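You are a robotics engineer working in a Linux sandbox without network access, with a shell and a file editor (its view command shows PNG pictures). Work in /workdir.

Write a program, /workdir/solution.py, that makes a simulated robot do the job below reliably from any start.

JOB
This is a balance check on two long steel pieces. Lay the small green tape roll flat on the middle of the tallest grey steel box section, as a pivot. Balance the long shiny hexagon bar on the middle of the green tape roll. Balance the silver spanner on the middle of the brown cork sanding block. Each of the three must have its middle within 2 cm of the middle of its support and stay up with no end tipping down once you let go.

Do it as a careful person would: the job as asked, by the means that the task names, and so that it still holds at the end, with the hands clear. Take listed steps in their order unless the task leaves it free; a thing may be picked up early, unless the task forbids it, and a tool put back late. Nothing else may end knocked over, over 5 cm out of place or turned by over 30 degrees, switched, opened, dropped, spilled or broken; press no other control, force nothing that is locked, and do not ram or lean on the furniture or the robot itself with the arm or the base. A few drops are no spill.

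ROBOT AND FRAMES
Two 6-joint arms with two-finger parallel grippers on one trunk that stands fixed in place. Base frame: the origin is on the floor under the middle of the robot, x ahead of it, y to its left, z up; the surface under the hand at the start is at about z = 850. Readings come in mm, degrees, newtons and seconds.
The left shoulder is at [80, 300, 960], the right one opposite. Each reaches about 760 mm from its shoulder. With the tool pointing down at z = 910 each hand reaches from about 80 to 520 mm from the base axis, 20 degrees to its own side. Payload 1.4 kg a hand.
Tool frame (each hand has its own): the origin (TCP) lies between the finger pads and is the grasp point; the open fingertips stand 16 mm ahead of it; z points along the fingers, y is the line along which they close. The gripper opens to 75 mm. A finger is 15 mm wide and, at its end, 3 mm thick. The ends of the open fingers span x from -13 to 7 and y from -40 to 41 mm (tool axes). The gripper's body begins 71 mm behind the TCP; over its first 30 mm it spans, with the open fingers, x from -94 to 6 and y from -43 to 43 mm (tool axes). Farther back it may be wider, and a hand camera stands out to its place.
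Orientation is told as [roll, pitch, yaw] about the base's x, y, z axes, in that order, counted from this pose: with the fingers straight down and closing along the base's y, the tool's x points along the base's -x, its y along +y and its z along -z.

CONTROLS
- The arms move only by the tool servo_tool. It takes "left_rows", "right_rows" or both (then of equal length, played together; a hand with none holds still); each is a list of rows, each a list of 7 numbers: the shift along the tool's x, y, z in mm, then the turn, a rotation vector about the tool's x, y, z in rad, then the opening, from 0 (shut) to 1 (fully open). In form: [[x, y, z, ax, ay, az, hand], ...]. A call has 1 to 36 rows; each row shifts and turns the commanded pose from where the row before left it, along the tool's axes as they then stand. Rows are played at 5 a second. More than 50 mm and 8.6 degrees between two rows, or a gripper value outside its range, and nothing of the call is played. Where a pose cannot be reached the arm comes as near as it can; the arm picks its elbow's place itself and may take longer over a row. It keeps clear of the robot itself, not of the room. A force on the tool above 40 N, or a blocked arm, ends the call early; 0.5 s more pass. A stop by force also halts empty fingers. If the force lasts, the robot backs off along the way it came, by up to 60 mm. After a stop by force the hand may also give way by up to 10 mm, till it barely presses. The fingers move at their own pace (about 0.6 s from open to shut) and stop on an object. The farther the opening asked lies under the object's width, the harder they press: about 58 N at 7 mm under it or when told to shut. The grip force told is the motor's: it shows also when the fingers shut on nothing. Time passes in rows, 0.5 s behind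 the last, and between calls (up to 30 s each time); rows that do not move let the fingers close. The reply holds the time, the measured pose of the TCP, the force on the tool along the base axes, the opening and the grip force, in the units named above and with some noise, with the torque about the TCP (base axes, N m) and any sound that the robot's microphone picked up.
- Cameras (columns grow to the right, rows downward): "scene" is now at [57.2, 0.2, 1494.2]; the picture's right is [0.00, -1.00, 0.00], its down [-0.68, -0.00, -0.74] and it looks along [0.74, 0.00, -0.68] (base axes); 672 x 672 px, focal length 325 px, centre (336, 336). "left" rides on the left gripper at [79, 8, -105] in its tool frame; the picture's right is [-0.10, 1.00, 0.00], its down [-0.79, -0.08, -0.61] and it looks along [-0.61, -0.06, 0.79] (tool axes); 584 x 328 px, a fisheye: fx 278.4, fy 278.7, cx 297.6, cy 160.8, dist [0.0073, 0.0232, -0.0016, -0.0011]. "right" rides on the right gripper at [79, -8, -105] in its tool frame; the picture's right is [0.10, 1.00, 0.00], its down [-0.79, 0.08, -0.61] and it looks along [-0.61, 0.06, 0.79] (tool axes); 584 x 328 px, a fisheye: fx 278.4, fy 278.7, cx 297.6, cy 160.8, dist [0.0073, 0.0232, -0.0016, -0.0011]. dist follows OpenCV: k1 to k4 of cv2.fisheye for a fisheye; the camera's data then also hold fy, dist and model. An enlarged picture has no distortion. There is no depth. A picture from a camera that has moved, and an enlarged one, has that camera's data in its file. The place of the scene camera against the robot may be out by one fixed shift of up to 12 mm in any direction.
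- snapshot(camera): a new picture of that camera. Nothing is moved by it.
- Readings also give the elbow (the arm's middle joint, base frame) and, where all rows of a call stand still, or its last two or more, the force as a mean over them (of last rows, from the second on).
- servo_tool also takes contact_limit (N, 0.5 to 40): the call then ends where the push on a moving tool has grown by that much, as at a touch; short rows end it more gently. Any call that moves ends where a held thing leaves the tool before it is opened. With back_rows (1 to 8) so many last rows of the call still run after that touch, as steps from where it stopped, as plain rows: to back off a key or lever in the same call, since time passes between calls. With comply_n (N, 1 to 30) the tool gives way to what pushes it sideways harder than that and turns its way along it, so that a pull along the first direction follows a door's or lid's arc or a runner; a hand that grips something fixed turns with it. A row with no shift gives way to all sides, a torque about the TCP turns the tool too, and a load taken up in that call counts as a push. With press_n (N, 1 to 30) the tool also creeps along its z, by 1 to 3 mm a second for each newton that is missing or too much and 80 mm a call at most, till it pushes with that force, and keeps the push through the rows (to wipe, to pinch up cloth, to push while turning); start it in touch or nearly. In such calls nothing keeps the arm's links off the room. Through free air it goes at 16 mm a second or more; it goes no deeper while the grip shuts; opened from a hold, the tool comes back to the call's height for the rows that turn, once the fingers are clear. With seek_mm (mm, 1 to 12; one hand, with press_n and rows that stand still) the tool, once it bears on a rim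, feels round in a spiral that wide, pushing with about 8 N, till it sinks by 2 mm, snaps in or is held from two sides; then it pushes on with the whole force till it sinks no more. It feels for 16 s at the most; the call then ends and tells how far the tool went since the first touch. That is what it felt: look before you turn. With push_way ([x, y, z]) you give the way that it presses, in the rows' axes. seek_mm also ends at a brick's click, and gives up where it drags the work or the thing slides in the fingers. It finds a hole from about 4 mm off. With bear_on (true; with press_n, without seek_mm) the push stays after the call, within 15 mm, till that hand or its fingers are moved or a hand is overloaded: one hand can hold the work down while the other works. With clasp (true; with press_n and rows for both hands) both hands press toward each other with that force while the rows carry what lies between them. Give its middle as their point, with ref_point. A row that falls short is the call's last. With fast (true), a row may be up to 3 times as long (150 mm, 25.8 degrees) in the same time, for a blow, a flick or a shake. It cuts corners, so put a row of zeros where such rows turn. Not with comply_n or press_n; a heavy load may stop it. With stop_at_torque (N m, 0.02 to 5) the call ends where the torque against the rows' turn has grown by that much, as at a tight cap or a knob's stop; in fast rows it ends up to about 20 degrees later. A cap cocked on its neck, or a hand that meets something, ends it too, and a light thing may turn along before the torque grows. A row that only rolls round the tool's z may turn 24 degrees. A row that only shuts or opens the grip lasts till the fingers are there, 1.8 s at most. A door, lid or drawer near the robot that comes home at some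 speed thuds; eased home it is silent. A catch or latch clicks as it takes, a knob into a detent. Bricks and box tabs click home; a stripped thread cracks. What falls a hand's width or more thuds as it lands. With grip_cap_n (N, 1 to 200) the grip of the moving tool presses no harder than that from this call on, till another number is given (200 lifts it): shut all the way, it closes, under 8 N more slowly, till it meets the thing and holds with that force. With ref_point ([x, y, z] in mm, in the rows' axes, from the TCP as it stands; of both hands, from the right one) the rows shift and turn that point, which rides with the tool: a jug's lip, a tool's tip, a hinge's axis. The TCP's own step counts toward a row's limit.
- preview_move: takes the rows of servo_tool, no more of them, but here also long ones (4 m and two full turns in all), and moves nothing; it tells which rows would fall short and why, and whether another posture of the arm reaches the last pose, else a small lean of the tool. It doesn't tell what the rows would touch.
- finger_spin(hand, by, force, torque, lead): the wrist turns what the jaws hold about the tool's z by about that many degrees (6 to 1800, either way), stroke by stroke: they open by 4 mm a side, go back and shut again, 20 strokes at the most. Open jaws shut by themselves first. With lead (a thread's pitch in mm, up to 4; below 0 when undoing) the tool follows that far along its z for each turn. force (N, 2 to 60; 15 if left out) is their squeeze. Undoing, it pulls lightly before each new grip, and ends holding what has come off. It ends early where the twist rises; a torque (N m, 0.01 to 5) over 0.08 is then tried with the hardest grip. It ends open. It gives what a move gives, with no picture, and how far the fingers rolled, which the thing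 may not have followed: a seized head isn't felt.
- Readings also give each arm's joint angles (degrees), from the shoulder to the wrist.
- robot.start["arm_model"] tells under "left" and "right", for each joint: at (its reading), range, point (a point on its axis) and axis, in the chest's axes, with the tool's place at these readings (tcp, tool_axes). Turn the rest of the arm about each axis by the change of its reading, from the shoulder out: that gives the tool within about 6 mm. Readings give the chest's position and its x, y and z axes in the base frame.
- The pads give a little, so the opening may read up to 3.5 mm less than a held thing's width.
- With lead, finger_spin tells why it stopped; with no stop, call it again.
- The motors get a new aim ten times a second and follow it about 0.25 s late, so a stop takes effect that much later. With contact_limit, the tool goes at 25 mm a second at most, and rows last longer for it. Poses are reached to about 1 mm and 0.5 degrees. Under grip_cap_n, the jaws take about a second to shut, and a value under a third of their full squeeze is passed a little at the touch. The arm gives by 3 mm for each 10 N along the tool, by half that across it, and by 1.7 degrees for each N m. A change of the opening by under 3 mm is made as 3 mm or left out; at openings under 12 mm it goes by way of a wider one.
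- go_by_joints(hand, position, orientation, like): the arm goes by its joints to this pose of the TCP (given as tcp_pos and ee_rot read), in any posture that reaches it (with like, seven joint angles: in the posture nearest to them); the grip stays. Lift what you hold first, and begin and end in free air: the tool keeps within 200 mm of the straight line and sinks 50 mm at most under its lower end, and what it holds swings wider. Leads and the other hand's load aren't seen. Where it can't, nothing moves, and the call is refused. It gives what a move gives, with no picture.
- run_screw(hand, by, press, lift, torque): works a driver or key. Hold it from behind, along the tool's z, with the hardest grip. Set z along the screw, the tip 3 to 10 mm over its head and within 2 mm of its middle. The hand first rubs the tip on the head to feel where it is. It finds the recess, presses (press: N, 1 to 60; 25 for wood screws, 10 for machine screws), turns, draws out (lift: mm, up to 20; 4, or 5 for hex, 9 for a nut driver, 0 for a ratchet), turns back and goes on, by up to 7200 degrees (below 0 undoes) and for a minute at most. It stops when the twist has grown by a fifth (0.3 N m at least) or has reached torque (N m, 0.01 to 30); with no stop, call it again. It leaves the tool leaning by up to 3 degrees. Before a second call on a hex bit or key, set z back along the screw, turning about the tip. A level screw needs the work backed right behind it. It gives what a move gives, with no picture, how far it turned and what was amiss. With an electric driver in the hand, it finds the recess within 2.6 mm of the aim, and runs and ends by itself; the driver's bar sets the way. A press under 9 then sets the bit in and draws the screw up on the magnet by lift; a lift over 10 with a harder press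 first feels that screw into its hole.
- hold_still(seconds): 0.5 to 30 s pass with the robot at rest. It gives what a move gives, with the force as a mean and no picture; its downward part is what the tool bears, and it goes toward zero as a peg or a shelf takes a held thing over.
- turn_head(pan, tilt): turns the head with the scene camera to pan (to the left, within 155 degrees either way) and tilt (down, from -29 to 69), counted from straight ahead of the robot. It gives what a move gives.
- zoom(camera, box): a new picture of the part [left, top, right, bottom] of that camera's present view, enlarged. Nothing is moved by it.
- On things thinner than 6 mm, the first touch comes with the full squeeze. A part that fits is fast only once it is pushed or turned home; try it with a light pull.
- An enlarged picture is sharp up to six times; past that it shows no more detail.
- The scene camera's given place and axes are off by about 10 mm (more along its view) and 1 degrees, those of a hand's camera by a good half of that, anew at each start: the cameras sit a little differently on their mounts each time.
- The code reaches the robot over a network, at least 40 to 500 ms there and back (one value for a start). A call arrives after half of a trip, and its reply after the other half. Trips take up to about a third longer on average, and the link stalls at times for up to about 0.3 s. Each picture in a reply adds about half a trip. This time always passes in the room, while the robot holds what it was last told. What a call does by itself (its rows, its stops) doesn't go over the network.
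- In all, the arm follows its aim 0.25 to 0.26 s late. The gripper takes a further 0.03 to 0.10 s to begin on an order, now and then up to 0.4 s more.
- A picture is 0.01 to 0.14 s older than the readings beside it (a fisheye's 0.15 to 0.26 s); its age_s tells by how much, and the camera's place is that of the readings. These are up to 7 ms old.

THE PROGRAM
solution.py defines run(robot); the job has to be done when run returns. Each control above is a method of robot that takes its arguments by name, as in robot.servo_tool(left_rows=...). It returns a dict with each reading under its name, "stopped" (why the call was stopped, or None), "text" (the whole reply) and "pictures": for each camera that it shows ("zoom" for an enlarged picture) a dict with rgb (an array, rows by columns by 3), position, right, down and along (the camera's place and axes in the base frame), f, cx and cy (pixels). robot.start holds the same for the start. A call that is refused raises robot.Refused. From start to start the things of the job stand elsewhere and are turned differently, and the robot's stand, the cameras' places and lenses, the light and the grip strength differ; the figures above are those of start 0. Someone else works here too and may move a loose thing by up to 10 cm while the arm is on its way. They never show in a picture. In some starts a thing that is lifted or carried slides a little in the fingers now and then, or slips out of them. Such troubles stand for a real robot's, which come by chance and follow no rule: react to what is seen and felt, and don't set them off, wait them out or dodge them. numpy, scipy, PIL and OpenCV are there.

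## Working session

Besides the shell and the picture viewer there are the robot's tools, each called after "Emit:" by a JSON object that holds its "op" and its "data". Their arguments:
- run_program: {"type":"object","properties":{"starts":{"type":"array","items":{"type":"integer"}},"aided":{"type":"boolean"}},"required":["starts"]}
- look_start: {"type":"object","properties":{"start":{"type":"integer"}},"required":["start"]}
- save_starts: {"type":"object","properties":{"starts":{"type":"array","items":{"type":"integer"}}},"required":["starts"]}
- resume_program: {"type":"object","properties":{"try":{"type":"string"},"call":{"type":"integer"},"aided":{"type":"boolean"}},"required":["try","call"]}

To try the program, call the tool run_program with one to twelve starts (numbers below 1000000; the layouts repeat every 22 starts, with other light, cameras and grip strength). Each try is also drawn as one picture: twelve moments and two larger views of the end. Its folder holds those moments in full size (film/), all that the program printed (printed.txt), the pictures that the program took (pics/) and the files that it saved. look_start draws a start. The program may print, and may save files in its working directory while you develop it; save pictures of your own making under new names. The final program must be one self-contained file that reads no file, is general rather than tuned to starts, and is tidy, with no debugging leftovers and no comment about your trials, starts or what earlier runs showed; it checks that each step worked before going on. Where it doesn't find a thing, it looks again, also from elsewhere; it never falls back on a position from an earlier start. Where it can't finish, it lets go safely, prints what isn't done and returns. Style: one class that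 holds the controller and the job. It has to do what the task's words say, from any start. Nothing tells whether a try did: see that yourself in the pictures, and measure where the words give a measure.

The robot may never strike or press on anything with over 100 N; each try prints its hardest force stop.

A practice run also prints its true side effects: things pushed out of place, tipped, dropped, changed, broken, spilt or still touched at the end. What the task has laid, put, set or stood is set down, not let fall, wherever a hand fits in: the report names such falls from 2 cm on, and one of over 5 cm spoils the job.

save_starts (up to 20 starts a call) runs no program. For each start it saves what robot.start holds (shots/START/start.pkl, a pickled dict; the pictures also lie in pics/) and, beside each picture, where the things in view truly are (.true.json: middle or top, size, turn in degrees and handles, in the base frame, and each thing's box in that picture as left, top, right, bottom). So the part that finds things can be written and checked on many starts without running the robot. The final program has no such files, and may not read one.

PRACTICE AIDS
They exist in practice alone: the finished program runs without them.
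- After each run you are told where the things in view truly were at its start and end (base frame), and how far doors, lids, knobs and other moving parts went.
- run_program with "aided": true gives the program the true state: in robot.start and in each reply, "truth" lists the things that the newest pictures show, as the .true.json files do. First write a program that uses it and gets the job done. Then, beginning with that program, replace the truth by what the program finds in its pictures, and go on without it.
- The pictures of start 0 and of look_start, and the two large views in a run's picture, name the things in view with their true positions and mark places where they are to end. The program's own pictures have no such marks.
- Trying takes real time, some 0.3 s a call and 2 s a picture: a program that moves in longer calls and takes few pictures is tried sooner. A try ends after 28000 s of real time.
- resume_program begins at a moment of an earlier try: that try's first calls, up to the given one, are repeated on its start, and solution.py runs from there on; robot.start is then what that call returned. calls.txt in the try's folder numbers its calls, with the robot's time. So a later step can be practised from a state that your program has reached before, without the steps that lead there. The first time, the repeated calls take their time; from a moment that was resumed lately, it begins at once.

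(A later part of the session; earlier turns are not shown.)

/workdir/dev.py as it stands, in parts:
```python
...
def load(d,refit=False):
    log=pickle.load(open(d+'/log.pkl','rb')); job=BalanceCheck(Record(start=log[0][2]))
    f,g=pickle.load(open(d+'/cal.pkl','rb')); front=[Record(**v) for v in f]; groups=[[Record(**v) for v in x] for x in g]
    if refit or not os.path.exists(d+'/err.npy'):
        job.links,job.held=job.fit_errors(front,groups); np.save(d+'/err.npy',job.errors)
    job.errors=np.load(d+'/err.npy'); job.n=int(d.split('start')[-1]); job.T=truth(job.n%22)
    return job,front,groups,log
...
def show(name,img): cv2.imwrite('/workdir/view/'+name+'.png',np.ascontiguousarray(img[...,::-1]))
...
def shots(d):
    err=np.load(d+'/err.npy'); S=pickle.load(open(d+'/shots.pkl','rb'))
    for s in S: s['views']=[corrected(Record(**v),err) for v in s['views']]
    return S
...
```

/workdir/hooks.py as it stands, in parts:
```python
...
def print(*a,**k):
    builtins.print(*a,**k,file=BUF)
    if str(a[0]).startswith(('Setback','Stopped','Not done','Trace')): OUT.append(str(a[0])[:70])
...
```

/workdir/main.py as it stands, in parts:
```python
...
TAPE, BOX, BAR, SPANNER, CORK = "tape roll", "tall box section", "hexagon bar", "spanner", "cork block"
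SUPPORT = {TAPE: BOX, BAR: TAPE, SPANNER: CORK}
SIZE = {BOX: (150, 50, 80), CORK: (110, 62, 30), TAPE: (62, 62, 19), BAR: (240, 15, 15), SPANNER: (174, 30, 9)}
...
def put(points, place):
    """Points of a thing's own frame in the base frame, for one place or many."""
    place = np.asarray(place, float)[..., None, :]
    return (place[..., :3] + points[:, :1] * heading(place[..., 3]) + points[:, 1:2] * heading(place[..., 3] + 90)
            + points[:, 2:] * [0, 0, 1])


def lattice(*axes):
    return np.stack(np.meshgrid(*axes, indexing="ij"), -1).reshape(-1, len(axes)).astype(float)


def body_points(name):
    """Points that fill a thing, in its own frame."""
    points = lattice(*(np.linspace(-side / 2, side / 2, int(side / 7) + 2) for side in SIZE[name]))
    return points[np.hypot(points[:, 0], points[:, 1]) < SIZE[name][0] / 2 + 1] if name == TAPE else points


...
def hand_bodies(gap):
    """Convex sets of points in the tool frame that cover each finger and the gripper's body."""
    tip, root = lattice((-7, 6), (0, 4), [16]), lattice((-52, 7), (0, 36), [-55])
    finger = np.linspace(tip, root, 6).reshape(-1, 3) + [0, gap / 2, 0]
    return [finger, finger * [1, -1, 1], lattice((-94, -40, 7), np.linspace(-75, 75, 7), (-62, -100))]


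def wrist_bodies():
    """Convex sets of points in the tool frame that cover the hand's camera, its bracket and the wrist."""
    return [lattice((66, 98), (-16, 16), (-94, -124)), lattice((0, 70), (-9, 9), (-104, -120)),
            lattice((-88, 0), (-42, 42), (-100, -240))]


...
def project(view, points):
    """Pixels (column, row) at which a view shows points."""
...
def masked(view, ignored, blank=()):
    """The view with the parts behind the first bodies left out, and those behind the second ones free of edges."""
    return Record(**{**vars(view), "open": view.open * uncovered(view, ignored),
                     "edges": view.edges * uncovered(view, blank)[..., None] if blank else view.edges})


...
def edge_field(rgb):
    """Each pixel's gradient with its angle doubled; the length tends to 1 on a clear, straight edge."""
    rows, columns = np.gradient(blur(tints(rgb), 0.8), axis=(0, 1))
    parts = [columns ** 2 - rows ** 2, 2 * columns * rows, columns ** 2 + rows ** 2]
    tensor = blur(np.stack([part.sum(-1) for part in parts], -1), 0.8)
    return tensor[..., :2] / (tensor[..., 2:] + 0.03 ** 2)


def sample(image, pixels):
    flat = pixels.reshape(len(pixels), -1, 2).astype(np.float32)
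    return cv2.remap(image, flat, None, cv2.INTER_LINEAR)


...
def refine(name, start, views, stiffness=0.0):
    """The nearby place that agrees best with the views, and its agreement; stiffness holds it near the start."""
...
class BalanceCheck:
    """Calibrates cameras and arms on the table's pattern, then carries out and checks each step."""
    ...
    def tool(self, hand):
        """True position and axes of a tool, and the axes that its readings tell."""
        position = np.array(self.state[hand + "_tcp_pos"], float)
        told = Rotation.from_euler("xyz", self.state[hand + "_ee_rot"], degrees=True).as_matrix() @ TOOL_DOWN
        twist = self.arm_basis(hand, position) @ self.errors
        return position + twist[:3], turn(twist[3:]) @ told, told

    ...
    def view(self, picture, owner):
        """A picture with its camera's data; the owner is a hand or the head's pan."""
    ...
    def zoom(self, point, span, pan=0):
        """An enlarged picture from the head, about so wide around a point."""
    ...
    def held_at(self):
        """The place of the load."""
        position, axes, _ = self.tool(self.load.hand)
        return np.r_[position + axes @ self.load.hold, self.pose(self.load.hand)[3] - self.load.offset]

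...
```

View /workdir/runs/021_start308/film.png

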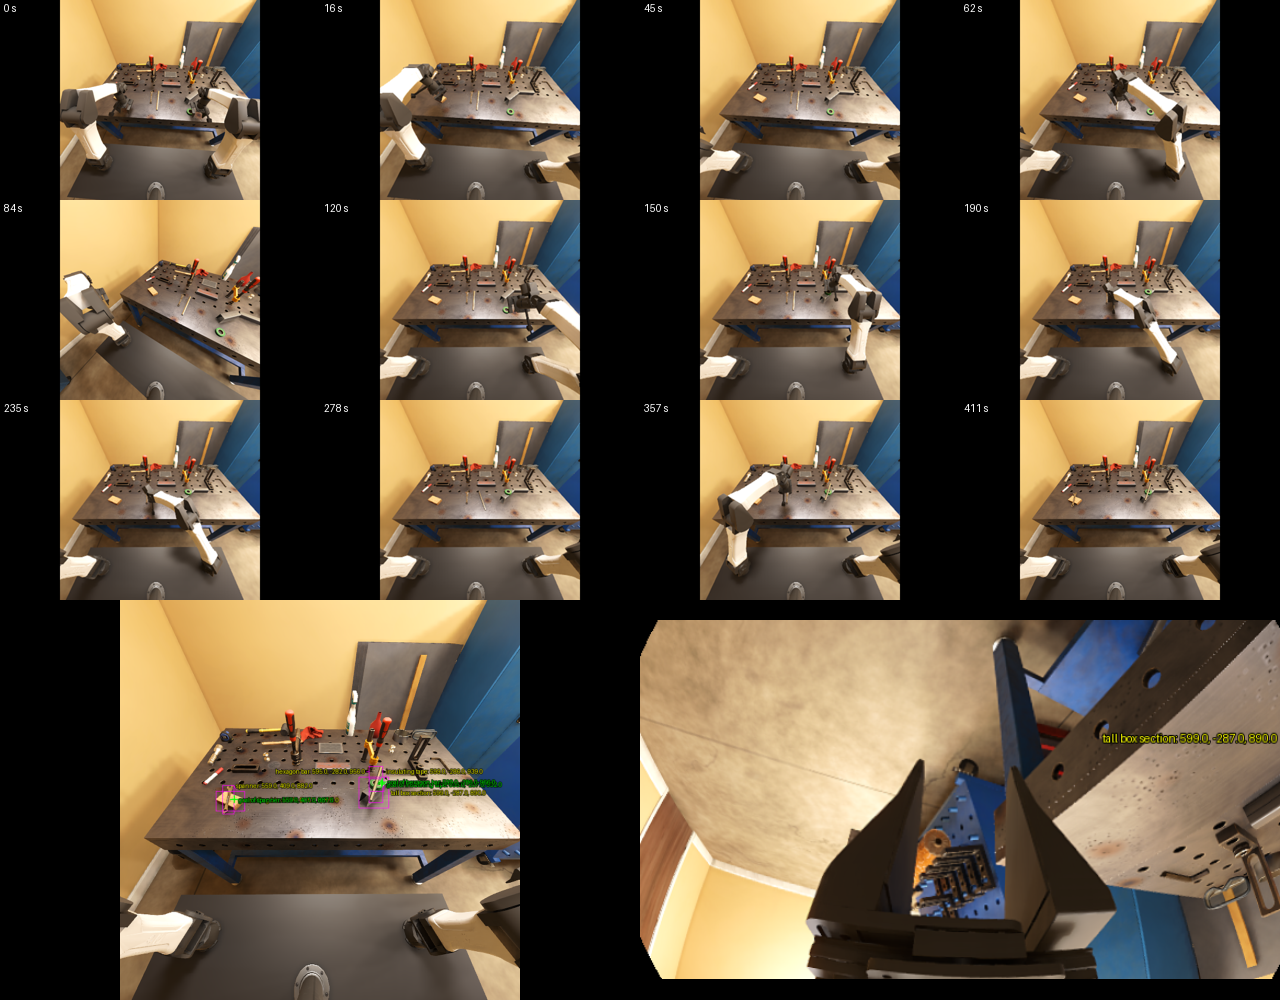

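```bash
cd /workdir && cat dev_t.py && cat dev.py | head -60; ls runs/021_start308/pics | tail -50 | tr '\n' ' '; sed -n 135,180p runs/021_start308/calls.txt | cut -c1-150
```

```text
import pickle,sys,numpy as np
d,key=sys.argv[1],sys.argv[2]
log=pickle.load(open(d+'/log.pkl','rb')); last=None
for i,(n,k,r) in enumerate(log):
    for t in r.get('truth') or []:
        if key in t['name']:
            v={a:b for a,b in t.items() if a not in('name','box','size','handles')}
            if v!=last and i>=int(sys.argv[3]): print(i,n,str(v)[:150])
            last=v
from main import *
import main,pickle,glob,json,time,os
from kin import truth
NAMES={TAPE:'insulating tape',BOX:'tall box section',BAR:'hexagon bar',SPANNER:'spanner',CORK:'sanding block'}
def load(d,refit=False):
    log=pickle.load(open(d+'/log.pkl','rb')); job=BalanceCheck(Record(start=log[0][2]))
    f,g=pickle.load(open(d+'/cal.pkl','rb')); front=[Record(**v) for v in f]; groups=[[Record(**v) for v in x] for x in g]
    if refit or not os.path.exists(d+'/err.npy'):
        job.links,job.held=job.fit_errors(front,groups); np.save(d+'/err.npy',job.errors)
    job.errors=np.load(d+'/err.npy'); job.n=int(d.split('start')[-1]); job.T=truth(job.n%22)
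    return job,front,groups,log
def gauge(picture):
    """affine true->map from the hole grid"""
    g=blur(cv2.cvtColor(picture,cv2.COLOR_RGB2GRAY).astype(np.float32),1); T=np.ones((41,41),np.float32); cv2.circle(T,(20,20),14,0,-1)
    r=cv2.matchTemplate(g,T,cv2.TM_CCOEFF_NORMED); pk=np.argwhere((r==cv2.dilate(r,np.ones((31,31))))&(r>0.8))+20+MAP_CORNER
    pk=pk[(pk[:,0]<960)&(pk[:,0]>560)]; tr=np.round(pk/50)*50
    M,inl=cv2.estimateAffinePartial2D(tr.astype(np.float32),pk.astype(np.float32),ransacReprojThreshold=2)
    return M,int(inl.sum())
def show(name,img): cv2.imwrite('/workdir/view/'+name+'.png',np.ascontiguousarray(img[...,::-1]))
RUNS=sorted(glob.glob('/workdir/runs/009_*')+glob.glob('/workdir/runs/010_*'))
def shots(d):
    err=np.load(d+'/err.npy'); S=pickle.load(open(d+'/shots.pkl','rb'))
    for s in S: s['views']=[corrected(Record(**v),err) for v in s['views']]
    return S
def draw(v,name,place,col=(0,255,255),k=1,img=None,EDGES=None):
    import see
    m=see.EDGES[name]; img=cv2.resize(v.rgb,None,fx=k,fy=k,interpolation=cv2.INTER_CUBIC) if img is None else img
    P=put(m[:,:3],place); t,a,b=(put(m[:,j:j+3],place*[0,0,0,1]) for j in (3,6,9)); s=v.eye-P
    aside=np.cross(t,s); P=P+aside*m[:,12:13]/np.linalg.norm(aside,axis=1,keepdims=True)
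    vis=(np.maximum((a*s).sum(1),(b*s).sum(1))>0)
    for p,w in zip(project(v,P[vis]),m[vis,13]):
        if np.abs(p).max()<5000: cv2.circle(img,tuple(((p+.5)*k-.5).round().astype(int).tolist()),1,col if w>0 else (255,0,0),-1)
    return img
def new_shots(d):
    S=pickle.load(open(d+'/shots.pkl','rb'))
    for s in S: s['views']=[Record(**dict(v,open=v['open'].astype(np.float32),edges=edge_field(v['rgb']))) for v in s['views']]
    return S
175_zoom.json 175_zoom.png 200_zoom.json 200_zoom.png 201_zoom.json 201_zoom.png 202_zoom.json 202_zoom.png 208_right.json 208_right.png 212_right.json 212_right.png 218_zoom.json 218_zoom.png 219_zoom.json 219_zoom.png 220_zoom.json 220_zoom.png 226_right.json 226_right.png 230_right.json 230_right.png 245_right.json 245_right.png 253_right.json 253_right.png 254_zoom.json 254_zoom.png 268_zoom.json 268_zoom.png 269_zoom.json 269_zoom.png 270_zoom.json 270_zoom.png 276_left.json 276_left.png 280_left.json 280_left.png 295_left.json 295_left.png 308_left.json 308_left.png 309_zoom.json 309_zoom.png 321_zoom.json 321_zoom.png 322_zoom.json 322_zoom.png 323_zoom.json 323_zoom.png 135 195.2 s servo_tool
136 196.5 s servo_tool
137 197.5 s servo_tool
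138 200.4 s servo_tool
139 204.4 s servo_tool
140 205.2 s servo_tool
141 206.3 s hold_still
142 206.4 s snapshot
143 207.8 s servo_tool
144 208.6 s servo_tool
145 209.8 s servo_tool
146 211.0 s servo_tool
147 211.8 s servo_tool
148 212.7 s servo_tool
149 213.6 s servo_tool
150 214.7 s hold_still
151 214.8 s snapshot
152 215.0 s zoom
153 217.0 s servo_tool
154 218.5 s servo_tool
155 222.7 s servo_tool
156 224.9 s servo_tool
157 225.9 s servo_tool
158 226.8 s servo_tool
159 227.6 s servo_tool
160 228.8 s servo_tool
161 229.8 s servo_tool
162 230.9 s servo_tool
163 232.0 s servo_tool
164 232.8 s servo_tool
165 234.8 s servo_tool
166 236.2 s servo_tool
167 237.6 s servo_tool
168 238.8 s servo_tool
169 240.4 s servo_tool
170 242.3 s servo_tool
171 243.9 s servo_tool
172 248.8 s servo_tool
173 249.6 s servo_tool
174 249.7 s zoom
175 249.9 s zoom
176 250.1 s zoom
177 262.7 s servo_tool
178 263.5 s servo_tool
179 264.5 s servo_tool
180 265.6 s hold_still
```

```bash
cd /workdir && python dev_t.py runs/021_start308 hexagon 118 | cut -c1-170; python - <<'E'
import pickle,numpy as np
log=pickle.load(open('/workdir/runs/021_start308/log.pkl','rb'))
for i in list(range(142,172))+list(range(216,238)):
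    n,k,r=log[i]
    if 'right_tcp_pos' in r:
        rows=np.array(k.get('right_rows',[[0]*7]))
        print(i,n[:5],k.get('tag'),len(rows),np.round(rows[:,:3].sum(0),1),r['right_tcp_pos'],r['right_ee_rot'],r['right_contact_force'],r['right_opening'],r['right_joint angles'][1:5], r['stopped'])
E
python - <<'E'
import cv2,numpy as np
a=cv2.imread('/workdir/runs/021_start308/pics/254_zoom.png'); 
import glob
print(sorted(glob.glob('/workdir/runs/021_start308/pics/*zoom.png'))[-22:])
E
```

```text
134 servo_tool {'centre': [572.0, 37.0, 858.0], 'yaw': 0.0, 'tilt': 1, 'foot_top_z': [850.0, 866.0]}
135 servo_tool {'centre': [560.0, 30.0, 867.0], 'yaw': 0.0, 'tilt': 4, 'foot_top_z': [852.0, 882.0]}
136 servo_tool {'centre': [568.0, 36.0, 879.0], 'yaw': 0.0, 'tilt': 2, 'foot_top_z': [868.0, 891.0]}
137 servo_tool {'centre': [572.0, 36.0, 896.0], 'yaw': 0.0, 'tilt': 1, 'foot_top_z': [887.0, 905.0]}
138 servo_tool {'centre': [466.0, -40.0, 990.0], 'yaw': 0.0, 'tilt': 1, 'foot_top_z': [979.0, 1001.0]}
139 servo_tool {'centre': [573.0, -276.0, 997.0], 'yaw': -30.0, 'tilt': 1, 'foot_top_z': [988.0, 1006.0]}
140 servo_tool {'centre': [580.0, -278.0, 991.0], 'yaw': -30.0, 'tilt': 0, 'foot_top_z': [982.0, 999.0]}
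143 servo_tool {'centre': [596.0, -278.0, 980.0], 'yaw': -29.0, 'tilt': 1, 'foot_top_z': [971.0, 989.0]}
144 servo_tool {'centre': [597.0, -285.0, 977.0], 'yaw': -29.0, 'tilt': 1, 'foot_top_z': [968.0, 986.0]}
145 servo_tool {'centre': [602.0, -284.0, 973.0], 'yaw': -29.0, 'tilt': 1, 'foot_top_z': [963.0, 984.0]}
146 servo_tool {'centre': [599.0, -285.0, 957.0], 'yaw': -29.0, 'tilt': 1, 'foot_top_z': [949.0, 966.0]}
147 servo_tool {'centre': [601.0, -285.0, 957.0], 'yaw': -29.0, 'tilt': 1, 'foot_top_z': [948.0, 967.0]}
148 servo_tool {'centre': [602.0, -284.0, 957.0], 'yaw': -29.0, 'tilt': 1, 'foot_top_z': [948.0, 967.0]}
149 servo_tool {'centre': [603.0, -284.0, 958.0], 'yaw': -29.0, 'tilt': 1, 'foot_top_z': [947.0, 968.0]}
153 servo_tool {'centre': [598.0, -285.0, 1000.0], 'yaw': -29.0, 'tilt': 1, 'foot_top_z': [990.0, 1009.0]}
154 servo_tool {'centre': [537.0, -290.0, 990.0], 'yaw': -29.0, 'tilt': 2, 'foot_top_z': [980.0, 999.0]}
155 servo_tool {'centre': [526.0, 3.0, 1004.0], 'yaw': 0.0, 'tilt': 7, 'foot_top_z': [982.0, 1027.0]}
156 servo_tool {'centre': [574.0, 34.0, 893.0], 'yaw': 0.0, 'tilt': 5, 'foot_top_z': [874.0, 911.0]}
157 servo_tool {'centre': [574.0, 36.0, 869.0], 'yaw': 0.0, 'tilt': 5, 'foot_top_z': [850.0, 888.0]}
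158 servo_tool {'centre': [571.0, 35.0, 870.0], 'yaw': 0.0, 'tilt': 5, 'foot_top_z': [853.0, 888.0]}
159 servo_tool {'centre': [571.0, 35.0, 876.0], 'yaw': 0.0, 'tilt': 5, 'foot_top_z': [858.0, 895.0]}
160 servo_tool {'centre': [569.0, 34.0, 870.0], 'yaw': 0.0, 'tilt': 5, 'foot_top_z': [852.0, 888.0]}
161 servo_tool {'centre': [571.0, 35.0, 870.0], 'yaw': 0.0, 'tilt': 5, 'foot_top_z': [851.0, 889.0]}
162 servo_tool {'centre': [572.0, 36.0, 870.0], 'yaw': 0.0, 'tilt': 6, 'foot_top_z': [850.0, 890.0]}
163 servo_tool {'centre': [574.0, 37.0, 871.0], 'yaw': 0.0, 'tilt': 6, 'foot_top_z': [850.0, 892.0]}
164 servo_tool {'centre': [574.0, 36.0, 871.0], 'yaw': -1.0, 'tilt': 6, 'foot_top_z': [850.0, 893.0]}
165 servo_tool {'centre': [573.0, 40.0, 857.0], 'yaw': 0.0, 'tilt': 30, 'foot_top_z': [847.0, 867.0]}
182 servo_tool {'centre': [569.0, -14.0, 858.0], 'yaw': 6.0, 'tilt': 24, 'foot_top_z': [847.0, 868.0]}
183 servo_tool {'centre': [568.0, -45.0, 857.0], 'yaw': 14.0, 'tilt': 30, 'foot_top_z': [847.0, 867.0]}
207 servo_tool {'centre': [557.0, -51.0, 873.0], 'yaw': 14.0, 'tilt': 31, 'foot_top_z': [858.0, 888.0]}
208 servo_tool {'centre': [561.0, -48.0, 876.0], 'yaw': 14.0, 'tilt': 30, 'foot_top_z': [863.0, 889.0]}
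209 servo_tool {'centre': [569.0, -44.0, 891.0], 'yaw': 14.0, 'tilt': 30, 'foot_top_z': [878.0, 904.0]}
210 servo_tool {'centre': [517.0, -72.0, 993.0], 'yaw': 14.0, 'tilt': 29, 'foot_top_z': [977.0, 1010.0]}
211 servo_tool {'centre': [519.0, -278.0, 990.0], 'yaw': -24.0, 'tilt': 28, 'foot_top_z': [978.0, 1002.0]}
212 servo_tool {'centre': [576.0, -278.0, 1000.0], 'yaw': -25.0, 'tilt': 29, 'foot_top_z': [986.0, 1015.0]}
213 servo_tool {'centre': [581.0, -279.0, 992.0], 'yaw': -25.0, 'tilt': 30, 'foot_top_z': [978.0, 1006.0]}
216 servo_tool {'centre': [597.0, -279.0, 976.0], 'yaw': -25.0, 'tilt': 30, 'foot_top_z': [963.0, 990.0]}
217 servo_tool {'centre': [600.0, -282.0, 965.0], 'yaw': -25.0, 'tilt': 30, 'foot_top_z': [952.0, 978.0]}
218 servo_tool {'centre': [599.0, -282.0, 956.0], 'yaw': -25.0, 'tilt': 30, 'foot_top_z': [944.0, 968.0]}
220 servo_tool {'centre': [599.0, -282.0, 957.0], 'yaw': -25.0, 'tilt': 29, 'foot_top_z': [944.0, 969.0]}
221 servo_tool {'centre': [600.0, -282.0, 957.0], 'yaw': -24.0, 'tilt': 29, 'foot_top_z': [943.0, 970.0]}
225 servo_tool {'centre': [597.0, -282.0, 958.0], 'yaw': -24.0, 'tilt': 30, 'foot_top_z': [946.0, 970.0]}
226 servo_tool {'centre': [595.0, -282.0, 956.0], 'yaw': -24.0, 'tilt': 30, 'foot_top_z': [946.0, 966.0]}
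143 servo  3 [-7.   1.6 21.9] [571.6, -266.9, 983.2] [-1.8, -36.6, -27.5] [-6.0, 0.1, -5.0] 13.1 [36.0, 0.0, 60.1, 53.7] None
144 servo  1 [-1.6 -3.1  3.7] [573.0, -273.0, 980.5] [-2.2, -36.5, -27.6] [-5.3, -1.1, -4.3] 13.1 [36.4, 0.0, 60.1, 53.5] None
145 servo lower 3 [5.1 1.3 6.1] [577.8, -273.0, 976.9] [-1.2, -37.2, -28.2] [4.0, 2.0, -1.2] 13.1 [36.4, 0.0, 61.3, 51.3] None
146 servo lower 3 [ 7.5 -0.4  4.2] [574.7, -273.2, 961.4] [-1.9, -36.4, -27.8] [-4.2, -0.5, -4.8] 13.1 [36.3, 0.0, 64.6, 49.1] None
147 servo lower 1 [1.5 0.1 2. ] [576.5, -272.9, 961.2] [-1.3, -36.7, -28.1] [6.4, 2.1, -0.2] 13.1 [36.2, 0.0, 64.9, 48.3] None
148 servo lower 1 [1.5 0.  2. ] [577.6, -272.8, 960.8] [-1.1, -37.0, -28.2] [-1.2, -0.1, -0.9] 13.1 [36.3, 0.0, 65.1, 47.8] None
149 servo lower 1 [1.5 0.  2. ] [578.6, -271.6, 960.6] [-0.9, -37.2, -28.2] [-3.3, -0.4, -2.2] 13.1 [36.2, 0.0, 65.3, 47.3] None
150 hold_  1 [0 0 0] [578.7, -272.1, 960.7] [-0.9, -37.3, -28.3] [2.3, 0.6, 0.2] 13.1 [36.2, 0.0, 65.3, 47.3] None
153 servo  6 [-27.3  -0.7 -35.8] [573.5, -272.4, 1003.4] [-1.2, -36.9, -28.0] [0.6, -0.5, -2.7] 13.1 [36.9, 0.0, 54.2, 58.2] None
154 servo  4 [ 41.1 -31.7 -30.1] [512.8, -275.4, 994.2] [-2.6, -35.6, -27.1] [6.6, 0.7, 0.0] 13.1 [22.0, 0.0, 78.4, 50.7] None
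155 servo  18 [ 58.5 266.7 -69.1] [498.9, -1.5, 1004.4] [-3.7, -42.7, 2.8] [-5.4, -4.7, -6.3] 13.1 [37.8, 0.0, 54.8, 53.3] None
156 servo  8 [ 38.6  35.9 113.1] [547.7, 28.5, 894.6] [-3.3, -40.9, 2.8] [-8.9, -6.5, -4.6] 13.1 [55.6, 0.0, 47.8, 43.4] None
157 servo  2 [13.8  3.1  9.2] [547.2, 31.1, 870.6] [-2.2, -41.4, 2.1] [5.8, 5.5, -1.6] 13.1 [55.3, 0.0, 54.1, 36.7] None
158 servo  1 [-2.1 -0.4 -8.6] [543.5, 31.5, 873.2] [-1.2, -41.1, 1.5] [12.4, 9.8, -3.1] 13.1 [54.1, 0.0, 55.5, 36.5] None
159 servo  1 [-3.1 -0.7 -4.2] [543.4, 31.1, 878.3] [-0.9, -41.3, 1.3] [5.0, 4.2, -3.4] 13.1 [53.5, 0.0, 55.6, 36.6] None
160 servo lower 3 [ 5.4 -0.   5.9] [541.5, 30.4, 872.5] [-1.2, -41.1, 1.4] [5.7, 4.4, -2.3] 13.1 [53.5, 0.0, 56.9, 35.8] None
161 servo lower 2 [3.8 0.4 6. ] [543.4, 31.6, 871.5] [-0.8, -41.8, 1.0] [6.9, 5.8, -0.1] 13.1 [53.5, 0.0, 57.4, 34.5] None
162 servo lower 2 [4.4 0.1 4.9] [544.1, 32.6, 870.4] [-0.8, -42.1, 1.0] [-7.9, -7.4, -5.0] 13.1 [53.6, 0.0, 57.6, 34.0] None
163 servo lower 2 [4.1 0.1 4.5] [545.8, 33.6, 870.9] [-0.6, -42.7, 0.7] [-6.9, -7.0, -2.2] 13.1 [53.6, 0.0, 57.7, 33.3] None
164 servo  1 [-2.7 -0.  -2.9] [545.9, 33.3, 871.9] [-1.3, -42.9, 1.0] [-2.1, -2.0, -3.6] 13.1 [53.8, 0.0, 57.2, 33.8] None
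165 servo  4 [0. 0. 0.] [545.8, 34.5, 870.9] [-0.7, -42.7, 0.9] [2.2, 2.4, 0.5] 14.2 [53.8, 0.0, 57.4, 33.5] None
166 servo  4 [0. 0. 0.] [545.8, 34.0, 871.8] [-0.8, -42.7, 0.8] [2.6, 0.7, 0.1] 17.3 [53.8, 0.0, 57.2, 33.7] None
167 servo  4 [0. 0. 0.] [545.6, 33.5, 871.5] [-1.0, -42.6, 0.9] [-1.3, -1.8, -0.3] 21.2 [53.8, 0.0, 57.1, 33.9] None
168 servo  3 [-5.4 -0.1 -5.9] [556.0, 39.6, 899.4] [-0.6, -43.2, 0.5] [-2.6, -2.0, -0.6] 21.2 [56.6, 0.0, 45.9, 41.6] None
169 servo  4 [0. 0. 0.] [555.7, 39.6, 899.2] [-0.8, -43.0, 0.7] [-5.3, -4.9, -1.2] 40.3 [56.9, 0.0, 45.3, 42.2] None
170 servo  6 [-27.3  -0.5 -29.3] [555.7, 39.7, 938.4] [-1.1, -43.2, 0.9] [-5.2, -5.3, -1.3] 40.3 [59.4, 0.0, 31.7, 53.3] None
171 servo  5 [  39.6  -74.8 -114.1] [453.1, -32.4, 990.5] [-2.4, -42.8, 1.8] [5.4, 6.0, 2.8] 40.3 [22.3, 0.0, 81.7, 41.7] None
216 servo  3 [-6.1  2.2 22.9] [593.1, -280.0, 985.0] [-1.5, -33.3, -23.4] [-8.8, 0.0, -5.9] 14.9 [45.3, 0.0, 43.1, 62.3] None
217 servo lower 3 [ 3.6 -1.2  7.2] [595.8, -282.3, 973.8] [-1.2, -33.3, -23.4] [8.2, 1.3, 0.2] 14.9 [44.9, 0.0, 46.4, 59.2] None
218 servo lower 2 [ 3.8 -0.6  3. ] [595.2, -282.0, 965.5] [-1.3, -33.2, -23.3] [11.2, 2.6, 1.8] 14.9 [44.2, 0.0, 49.5, 56.9] None
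219 servo lower 1 [1.4 0.  2.1] [595.3, -282.3, 965.2] [-1.2, -33.4, -23.3] [7.5, 1.5, 1.5] 14.9 [44.0, 0.0, 50.0, 56.5] None
220 servo lower 1 [1.4 0.  2.1] [595.3, -282.5, 965.2] [-0.5, -33.7, -23.7] [9.1, 2.3, 3.4] 14.9 [43.1, 0.0, 51.8, 55.0] None
221 servo lower 1 [1.4 0.  2.1] [595.6, -282.2, 965.2] [-0.5, -34.1, -23.5] [7.0, 1.1, 2.9] 14.9 [42.6, 0.0, 52.7, 54.1] None
222 hold_  1 [0 0 0] [595.6, -282.1, 965.1] [-0.5, -34.1, -23.5] [6.3, 1.0, 2.1] 14.9 [42.6, 0.0, 52.7, 54.1] None
225 servo  1 [-2.2 -0.  -3.3] [593.1, -282.3, 966.6] [-1.0, -33.4, -23.1] [-9.5, -0.8, -6.3] 14.9 [43.0, 0.0, 51.4, 55.8] None
226 servo  4 [0. 0. 0.] [591.3, -281.3, 964.2] [-1.2, -32.8, -22.9] [-0.1, -1.1, 0.4] 16.0 [43.2, 0.0, 51.5, 56.2] None
227 servo  4 [0. 0. 0.] [591.3, -281.2, 964.2] [-1.2, -32.8, -22.9] [0.2, -0.4, 0.6] 19.1 [43.2, 0.0, 51.5, 56.2] None
228 servo  4 [0. 0. 0.] [591.3, -281.2, 964.2] [-1.2, -32.8, -22.9] [-0.3, -0.1, -0.5] 23.0 [43.2, 0.0, 51.5, 56.2] None
229 servo  3 [-4.3 -0.1 -6.7] [604.8, -281.9, 1000.6] [-0.3, -34.3, -23.4] [1.0, 0.9, 3.4] 23.0 [50.9, 0.0, 29.6, 68.6] None
230 servo  4 [0. 0. 0.] [603.1, -281.9, 996.0] [-0.8, -33.6, -23.2] [-1.2, 0.2, -0.2] 40.0 [50.7, 0.0, 30.8, 68.4] None
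231 servo  6 [-22.1  -0.5 -33.3] [602.8, -283.7, 1006.4] [-0.8, -33.6, -23.4] [-2.3, 1.0, 0.6] 40.0 [56.1, 0.0, 17.7, 76.2] None
232 servo  4 [-16.2   1.5 -24.9] [602.0, -284.9, 1007.6] [-0.8, -33.5, -23.4] [-3.6, 0.9, -0.2] 40.0 [56.6, 0.0, 16.3, 77.1] None
233 servo  4 [ 98.2 -56.  -64.1] [468.9, -290.4, 999.7] [-1.8, -31.8, -22.4] [3.6, 0.6, -0.6] 40.0 [13.1, 0.0, 87.9, 51.1] None
234 servo  13 [  67.7 -435.2  -21.9] [145.6, -545.2, 1006.3] [0.6, -13.1, -69.4] [3.1, -2.9, 2.4] 40.0 [-4.9, 0.0, 102.5, 69.4] None
235 servo  1 [ 4.  10.1 -9.7] [150.5, -533.7, 1013.0] [0.6, -13.0, -68.9] [1.9, -5.3, 1.6] 40.0 [-6.6, 0.0, 102.4, 71.2] None
236 servo  1 [-0.9  1.   8.6] [153.5, -535.7, 1007.5] [0.4, -13.7, -69.2] [0.1, -3.2, 1.8] 40.0 [-6.8, 0.0, 103.9, 69.2] None
['/workdir/runs/021_start308/pics/085_zoom.png', '/workdir/runs/021_start308/pics/087_zoom.png', '/workdir/runs/021_start308/pics/088_zoom.png', '/workdir/runs/021_start308/pics/124_zoom.png', '/workdir/runs/021_start308/pics/135_zoom.png', '/workdir/runs/021_start308/pics/136_zoom.png', '/workdir/runs/021_start308/pics/137_zoom.png', '/workdir/runs/021_start308/pics/175_zoom.png', '/workdir/runs/021_start308/pics/200_zoom.png', '/workdir/runs/021_start308/pics/201_zoom.png', '/workdir/runs/021_start308/pics/202_zoom.png', '/workdir/runs/021_start308/pics/218_zoom.png', '/workdir/runs/021_start308/pics/219_zoom.png', '/workdir/runs/021_start308/pics/220_zoom.png', '/workdir/runs/021_start308/pics/254_zoom.png', '/workdir/runs/021_start308/pics/268_zoom.png', '/workdir/runs/021_start308/pics/269_zoom.png', '/workdir/runs/021_start308/pics/270_zoom.png', '/workdir/runs/021_start308/pics/309_zoom.png', '/workdir/runs/021_start308/pics/321_zoom.png', '/workdir/runs/021_start308/pics/322_zoom.png', '/workdir/runs/021_start308/pics/323_zoom.png']
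```

```bash
cd /workdir && python - <<'E'
import cv2,numpy as np
a=[cv2.imread(f'/workdir/runs/021_start308/pics/{n}_zoom.png') for n in (175,254)]
print(a[0].shape)
cv2.imwrite('view/a.png',np.hstack(a))
import pickle,glob
out=[]
for d in sorted(glob.glob('runs/01[6-9]_*')+glob.glob('runs/021_*')):
    try: log=pickle.load(open(d+'/log.pkl','rb'))
    except: continue
    for i in range(5,len(log)):
        n,k,r=log[i]
        for h in('left','right'):
            if h+'_rows' in k:
                rows=np.array(k[h+'_rows'])
                if len(rows)==3 and abs(np.linalg.norm(rows[:,:3].sum(0))-8)<0.1 and k.get('tag')=='' and all(h+'_rows' in log[i-j][1] and not np.array(log[i-j][1][h+'_rows'])[:,:6].any() for j in (1,2,3)):
                    p=np.array(r[h+'_tcp_pos'])-log[i-1][2][h+'_tcp_pos']
                    out.append((round(log[i-1][2][h+'_joint angles'][3]),round(float(np.hypot(*p[:2]))),round(float(p[2]))))
print(sorted(out))
E
```

```text
(672, 672, 3)
[(47, 1, 12), (48, 0, 9), (49, 1, 8), (50, 0, 9), (51, 1, 9), (51, 2, 15), (52, 1, 9), (52, 1, 10), (52, 1, 13), (52, 2, 2), (52, 14, 36), (53, 0, 9), (53, 1, 7), (53, 1, 9), (54, 1, 8), (54, 1, 9), (54, 2, 3), (54, 2, 6), (55, 1, 4), (55, 8, 28), (56, 1, 5), (56, 1, 8), (56, 1, 9), (56, 1, 10), (56, 1, 10), (56, 3, 5), (57, 1, 8), (57, 12, 28), (58, 1, 8), (58, 1, 10), (58, 1, 11), (58, 6, 4), (59, 1, 7), (59, 1, 9), (59, 1, 13), (59, 1, 17), (60, 1, 6), (60, 1, 10), (60, 2, 2), (60, 2, 10), (60, 9, 29), (61, 0, 7), (61, 1, 6), (61, 6, 2), (62, 1, 7), (63, 1, 7), (64, 0, 5), (64, 2, 0), (64, 3, 0), (64, 13, 24), (66, 1, 7), (67, 1, 7), (68, 1, 0), (69, 1, 0), (69, 1, 5), (70, 0, 14), (70, 1, 1), (70, 2, 2), (70, 2, 5), (70, 2, 9), (70, 2, 10), (70, 3, 2), (70, 5, 1), (71, 1, 1), (71, 2, 10), (72, 3,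 0), (73, 1, 0), (73, 1, 1), (75, 2, 0), (75, 2, 8), (75, 3, 5), (75, 5, 12), (76, 2, 9), (76, 3, 3), (77, 1, 0), (77, 1, 2), (77, 2, 1), (77, 2, 4), (77, 10, 21), (78, 1, 4), (78, 1, 4), (79, 2, 0), (81, 0, 6), (81, 1, 4), (81, 2, 14), (81, 5, 0), (82, 1, 5), (82, 3, 1), (82, 3, 8), (83, 1, 0), (83, 2, 0), (84, 3, 2), (84, 3, 9), (84, 4, 1), (86, 0, 0), (86, 2, -1), (87, 1, 6), (88, 2, 0), (90, 4, 2), (90, 6, 2), (93, 1, 6), (94, 5, 1), (98, 0, 0), (98, 3, 0), (99, 2, 4), (102, 3, 0), (102, 3, 8), (103, 2, 7), (106, 1, -1), (106, 4, 1), (106, 4, 1), (108, 4, 1), (109, 0, 0), (109, 0, 0), (109, 1, 0), (110, 1, 1), (117, 2, 0), (118, 2, 0), (118, 2, 1), (119, 1, 1), (129, 0, 0), (133, 2, 0)]
```

View /workdir/view/a.png

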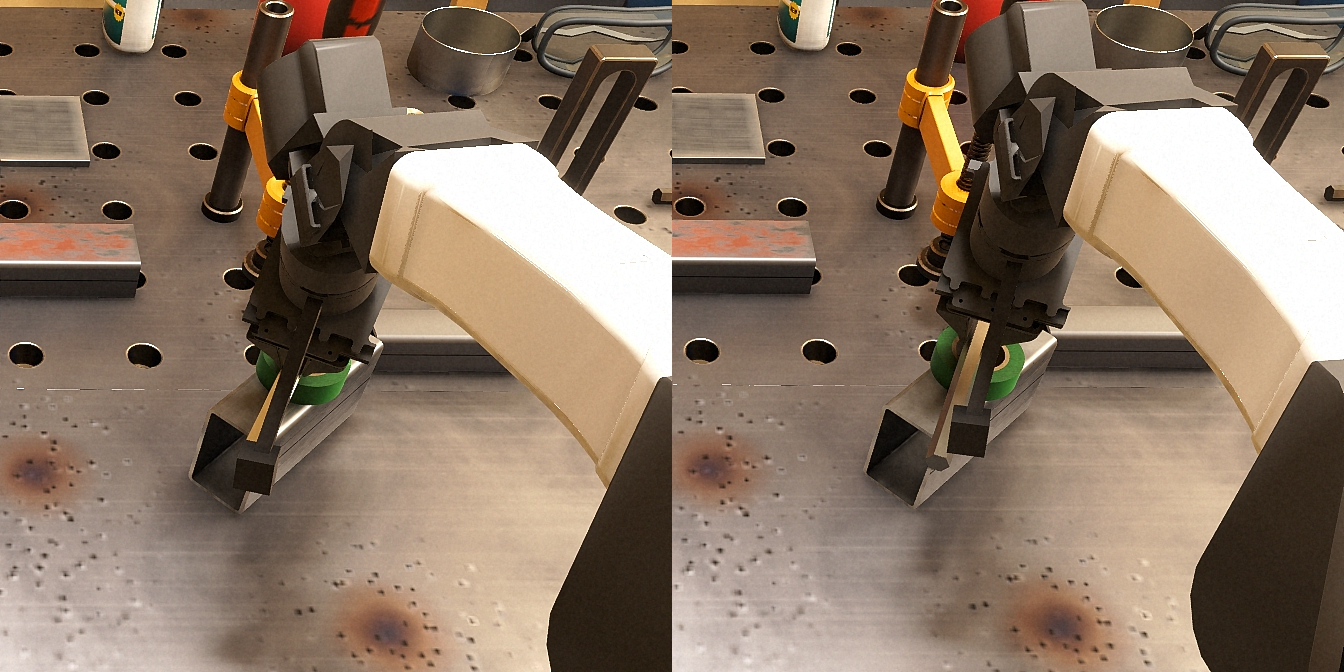

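```bash
cd /workdir && cat dev_slips.py; python dev_slips.py 2>&1 | grep -i span | cut -c1-220 | tail -40
```

```text
import pickle,glob,numpy as np,os
for d in sorted(glob.glob('runs/01[0-9]*')):
    if not os.path.exists(d+'/log.pkl'): continue
    log=pickle.load(open(d+'/log.pkl','rb')); T={}; prev={}
    for i,(n,k,r) in enumerate(log):
        old=dict(T)
        for t in r.get('truth') or []: T[t['name']]=t
        for h in('left','right'):
            o=r.get(h+'_opening')
            if o is None: continue
            rows=k.get(h+'_rows')
            if rows and rows[-1][6]==0 and 7<prev.get(h,0)<13 and o<6 and 'spanner' in old:
                a,b=old['spanner'],T['spanner']; print(d[5:],i,a['centre'],a['tilt'],'->',np.subtract(b['centre'],a['centre']),b['yaw']-a['yaw'],b['tilt'],str(r['stopped'])[:50],r[h+'_tcp_pos'][2])
            prev[h]=o
```

```bash
cd /workdir && cat > dev_share.py <<'E'
from dev import *
rows=[]
for d in sorted(glob.glob('runs/01[6-9]_*')+glob.glob('runs/021_*')):
    try: log=pickle.load(open(d+'/log.pkl','rb')); S=pickle.load(open(d+'/shots.pkl','rb'))
    except Exception: continue
    job=BalanceCheck(Record(start=log[0][2])); job.errors=np.load(d+'/err.npy')
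    zooms=sorted(glob.glob(d+'/pics/*_zoom.json')); zi=[i for i,l in enumerate(log) if l[0]=='zoom']
    if len(zooms)!=len(zi): print(d,'mismatch'); continue
    for f,i in zip(zooms,zi):
        if log[i-1][0]!='snapshot' or log[i-1][1]['camera']=='scene' or log[i-3][1].get('tag')!='lower': continue
        s=[s for s in S if s['call']<i and s['load']][-1]; L=Record(**s['load'])
        if L.name==TAPE: continue
        job.state=log[i-2][2]; job.load=L
        p=json.load(open(f)); p['rgb']=cv2.imread(f[:-4]+'png')[...,::-1]
        v=job.view(p,0); pos,ax,_=job.tool(L.hand); at=job.held_at(); at[2]=s['places'][SUPPORT[L.name]][2]+(SIZE[SUPPORT[L.name]][2]+SIZE[L.name][2])/2
        far=masked(v,[pos+b@ax.T for b in hand_bodies(job.state[L.hand+'_opening'])+wrist_bodies()])
        share=sample(far.open,project(far,put(body_points(L.name),at))[None]).mean()
        pl,sc=refine(L.name,at,[far],stiffness=0.002)
        rows.append((L.name[:4],round(float(share),2),round(float(sc),2),d[5:]))
for r in sorted(rows)[:14]: print(r)
print()
for r in [r for r in sorted(rows) if r[0]=='span'][:10]: print(r)
print(len(rows))
E
OMP_NUM_THREADS=1 python dev_share.py
```

```text
Traceback (most recent call last):
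  File "/workdir/dev_share.py", line 11, in <module>
    s=[s for s in S if s['call']<i and s['load']][-1]; L=Record(**s['load'])
      ~~~~~~~~~~~~~~~~~~~~~~~~~~~~~~~~~~~~~~~~~~~^^^^
IndexError: list index out of range
```

```bash
cd /workdir && python dev_slips.py 2>&1 | cut -c1-200; sed -i 's/s=\[s for s in S if s\[.call.\]<i and s\[.load.\]\]\[-1\]; L=Record(\*\*s\[.load.\])/s=[s for s in S if s["call"]<i and s["load"]]\n        if not s: continue\n        s=s[-1]; L=Record(**s["load"])/' dev_share.py && OMP_NUM_THREADS=1 python dev_share.py
```

```text
010_start115 180 [416.0, 345.0, 890.0] 1 -> [  0.   0. -36.] 2.0 1 stopped in row 2 (left hand): the held thing left  973.3
010_start115 205 [417.0, 344.0, 854.0] 1 -> [-10.  -1.   0.] 0.0 1 None 885.2
010_start115 232 [407.0, 342.0, 891.0] 1 -> [  5. -35. -37.] 30.0 179 stopped in row 2 (left hand): the held thing left  971.9
013_start126 189 [391.0, 221.0, 871.0] 3 -> [  6.  12. -17.] 3.0 1 stopped in row 2 (left hand): the held thing left  908.1
013_start137 209 [415.0, 346.0, 918.0] 1 -> [ 65.  59. -64.] -3.0 1 stopped in row 8 (left hand): the held thing left  942.8
013_start157 284 [461.0, -75.0, 860.0] 3 -> [ 8.  9. -6.] -1.0 1 stopped in row 3 (right hand): the held thing left 912.0
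016_start221 212 [542.0, 82.0, 854.0] 1 -> [-5.  2.  0.] 0.0 1 stopped in row 4 (left hand): the held thing left  882.4
018_start245 269 [462.0, -76.0, 863.0] 3 -> [ 2.  5. -9.] -1.0 1 stopped in row 3 (right hand): the held thing left 911.8
018_start252 349 [582.0, 153.0, 918.0] 1 -> [-53.  65. -64.] 25.0 1 stopped in row 7 (left hand): the held thing left  934.2
019_start255 413 [455.0, 336.0, 917.0] 1 -> [-56.  20. -46.] -65.0 168 stopped in row 3 (left hand): the held thing left  964.2
('hexa', 0.0, 0.0, '016_start220')
('hexa', 0.0, 0.0, '016_start221')
('hexa', 0.0, 0.0, '016_start221')
('hexa', 0.0, 0.0, '016_start224')
('hexa', 0.0, 0.0, '016_start226')
('hexa', 0.0, 0.0, '016_start227')
('hexa', 0.0, 0.0, '016_start229')
('hexa', 0.0, 0.0, '016_start230')
('hexa', 0.0, 0.0, '016_start232')
('hexa', 0.0, 0.0, '016_start236')
('hexa', 0.0, -0.0, '021_start308')
('hexa', 0.01, 0.02, '016_start223')
('hexa', 0.03, 0.17, '021_start308')
('hexa', 0.29, 0.6, '018_start258')

('span', 0.3, 0.23, '018_start256')
('span', 0.3, 0.48, '018_start256')
('span', 0.31, 0.81, '017_start245')
('span', 0.34, 0.79, '017_start245')
('span', 0.36, 0.48, '019_start212')
('span', 0.37, 0.47, '019_start212')
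('span', 0.37, 0.54, '018_start256')
('span', 0.39, 0.07, '018_start252')
('span', 0.39, 0.6, '019_start255')
('span', 0.4, 0.16, '017_start245')
118
```

```bash
cd /workdir && cat dev_g.py; cat > dev_jaw.py <<'E'
from dev import *
pat=[];meta=[]
for d in sorted(glob.glob('runs/01[6-9]_*')+glob.glob('runs/021_*')):
    try: S=pickle.load(open(d+'/shots.pkl','rb'))
    except Exception: continue
    for s in S:
        if s['kind']!='scene' or len(s['views'])!=3: continue
        t=s['true'][SPANNER]
        if np.isnan(t).any(): continue
        views=[Record(**dict(v,open=v['open'].astype(np.float32),edges=edge_field(v['rgb']))) for v in s['views']]
        best=None
        for o in (0,180):
            p,sc=refine(SPANNER,t+[0,0,0,o],views)
            if best is None or sc>best[1]: best=(p,sc,o)
        p,sc,o=best
        if sc<0.5: continue
        g=put(lattice(np.arange(-100,100,.25),np.arange(-25,25.1,.25),[1]),p)
        v=max(views,key=lambda v:sample(v.open,project(v,g[::50])[None]).mean())
        im=cv2.remap(v.rgb,project(v,g).reshape(800,201,2).astype(np.float32),None,cv2.INTER_CUBIC)
        pat.append(im); meta.append(dict(d=d,call=s['call'],place=p,score=sc,o=o,views=[{k:x for k,x in vars(v).items() if k not in('edges','open','basis')}]))
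        if len([m for m in meta if m['d']==d])>=3 and 'start255' not in d: break
pickle.dump((pat,meta),open('jaw.pkl','wb')); print(len(pat),Counter(m['o'] for m in meta))
E
OMP_NUM_THREADS=1 timeout 560 python dev_jaw.py
```

```text
from dev import *
import re
def pic(f):
    j=json.load(open(f[:-4]+'.json')); j['rgb']=cv2.imread(f)[...,::-1]; return j
job=BalanceCheck(Record(start=pickle.load(open('runs/016_start220/log.pkl','rb'))[0][2])); ims=[]
for trio in ((83,84,85),(369,370,371),(398,399,400),(427,428,429),(478,479,480)):
    V=[job.view(pic(f'runs/020_start308/pics/{k:03d}_zoom.png'),0) for k in trio]; job.places={}
    for n in (CORK,SPANNER): job.find(n,V)
    p=job.places[SPANNER]; v=min(V,key=lambda v:np.abs(project(v,p[:3])-336).max())
    g=lattice(np.arange(100,-100,-0.4),np.arange(40,-40,-0.4),[2]); px=project(v,put(g,p)).reshape(500,200,2).astype(np.float32)
    ims.append(cv2.remap(v.rgb,px,None,cv2.INTER_CUBIC)); print(p.round())
show('a',np.hstack(ims))
92 Counter({0: 92})
```

```bash
cd /workdir && python - <<'E'
from dev import *
pat,meta=pickle.load(open('jaw.pkl','rb'))
g=[]
for im in pat:
    e=edge_field(cv2.resize(im,None,fx=.25,fy=.25,interpolation=cv2.INTER_AREA)); g.append(cv2.resize(np.hypot(e[...,0],e[...,1]),(201,800),interpolation=cv2.INTER_CUBIC))
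mean=np.mean(pat,0); em=np.mean(g,0)
def dress(m):
    m=cv2.resize(np.clip(m[560:800],0,255).astype(np.uint8),None,fx=3,fy=3,interpolation=cv2.INTER_CUBIC)
    for x in range(40,100,10): cv2.line(m,(0,int(((x+100)*4-560)*3)),(20,int(((x+100)*4-560)*3)),(255,255,0)); cv2.putText(m,str(x),(22,int(((x+100)*4-560)*3)+4),0,.4,(255,255,0))
    for y in range(-20,21,5): cv2.line(m,((y+25)*12,0),((y+25)*12,15),(255,255,0)); cv2.putText(m,str(y),((y+25)*12-8,28),0,.4,(255,255,0))
    return m
a=np.hstack([dress((mean-mean.min())/(mean.max()-mean.min())*255),dress(np.repeat(em[...,None],3,2)*300)])
b=np.hstack([cv2.resize(p[600:800],(100,100)) for p in pat[::7][:12]]); c=np.hstack([cv2.resize(p[600:800],(100,100)) for p in pat[3::7][:12]])
show('a',np.vstack([a[:,:1200],b,c]))
E
```

```text
(no output)
```

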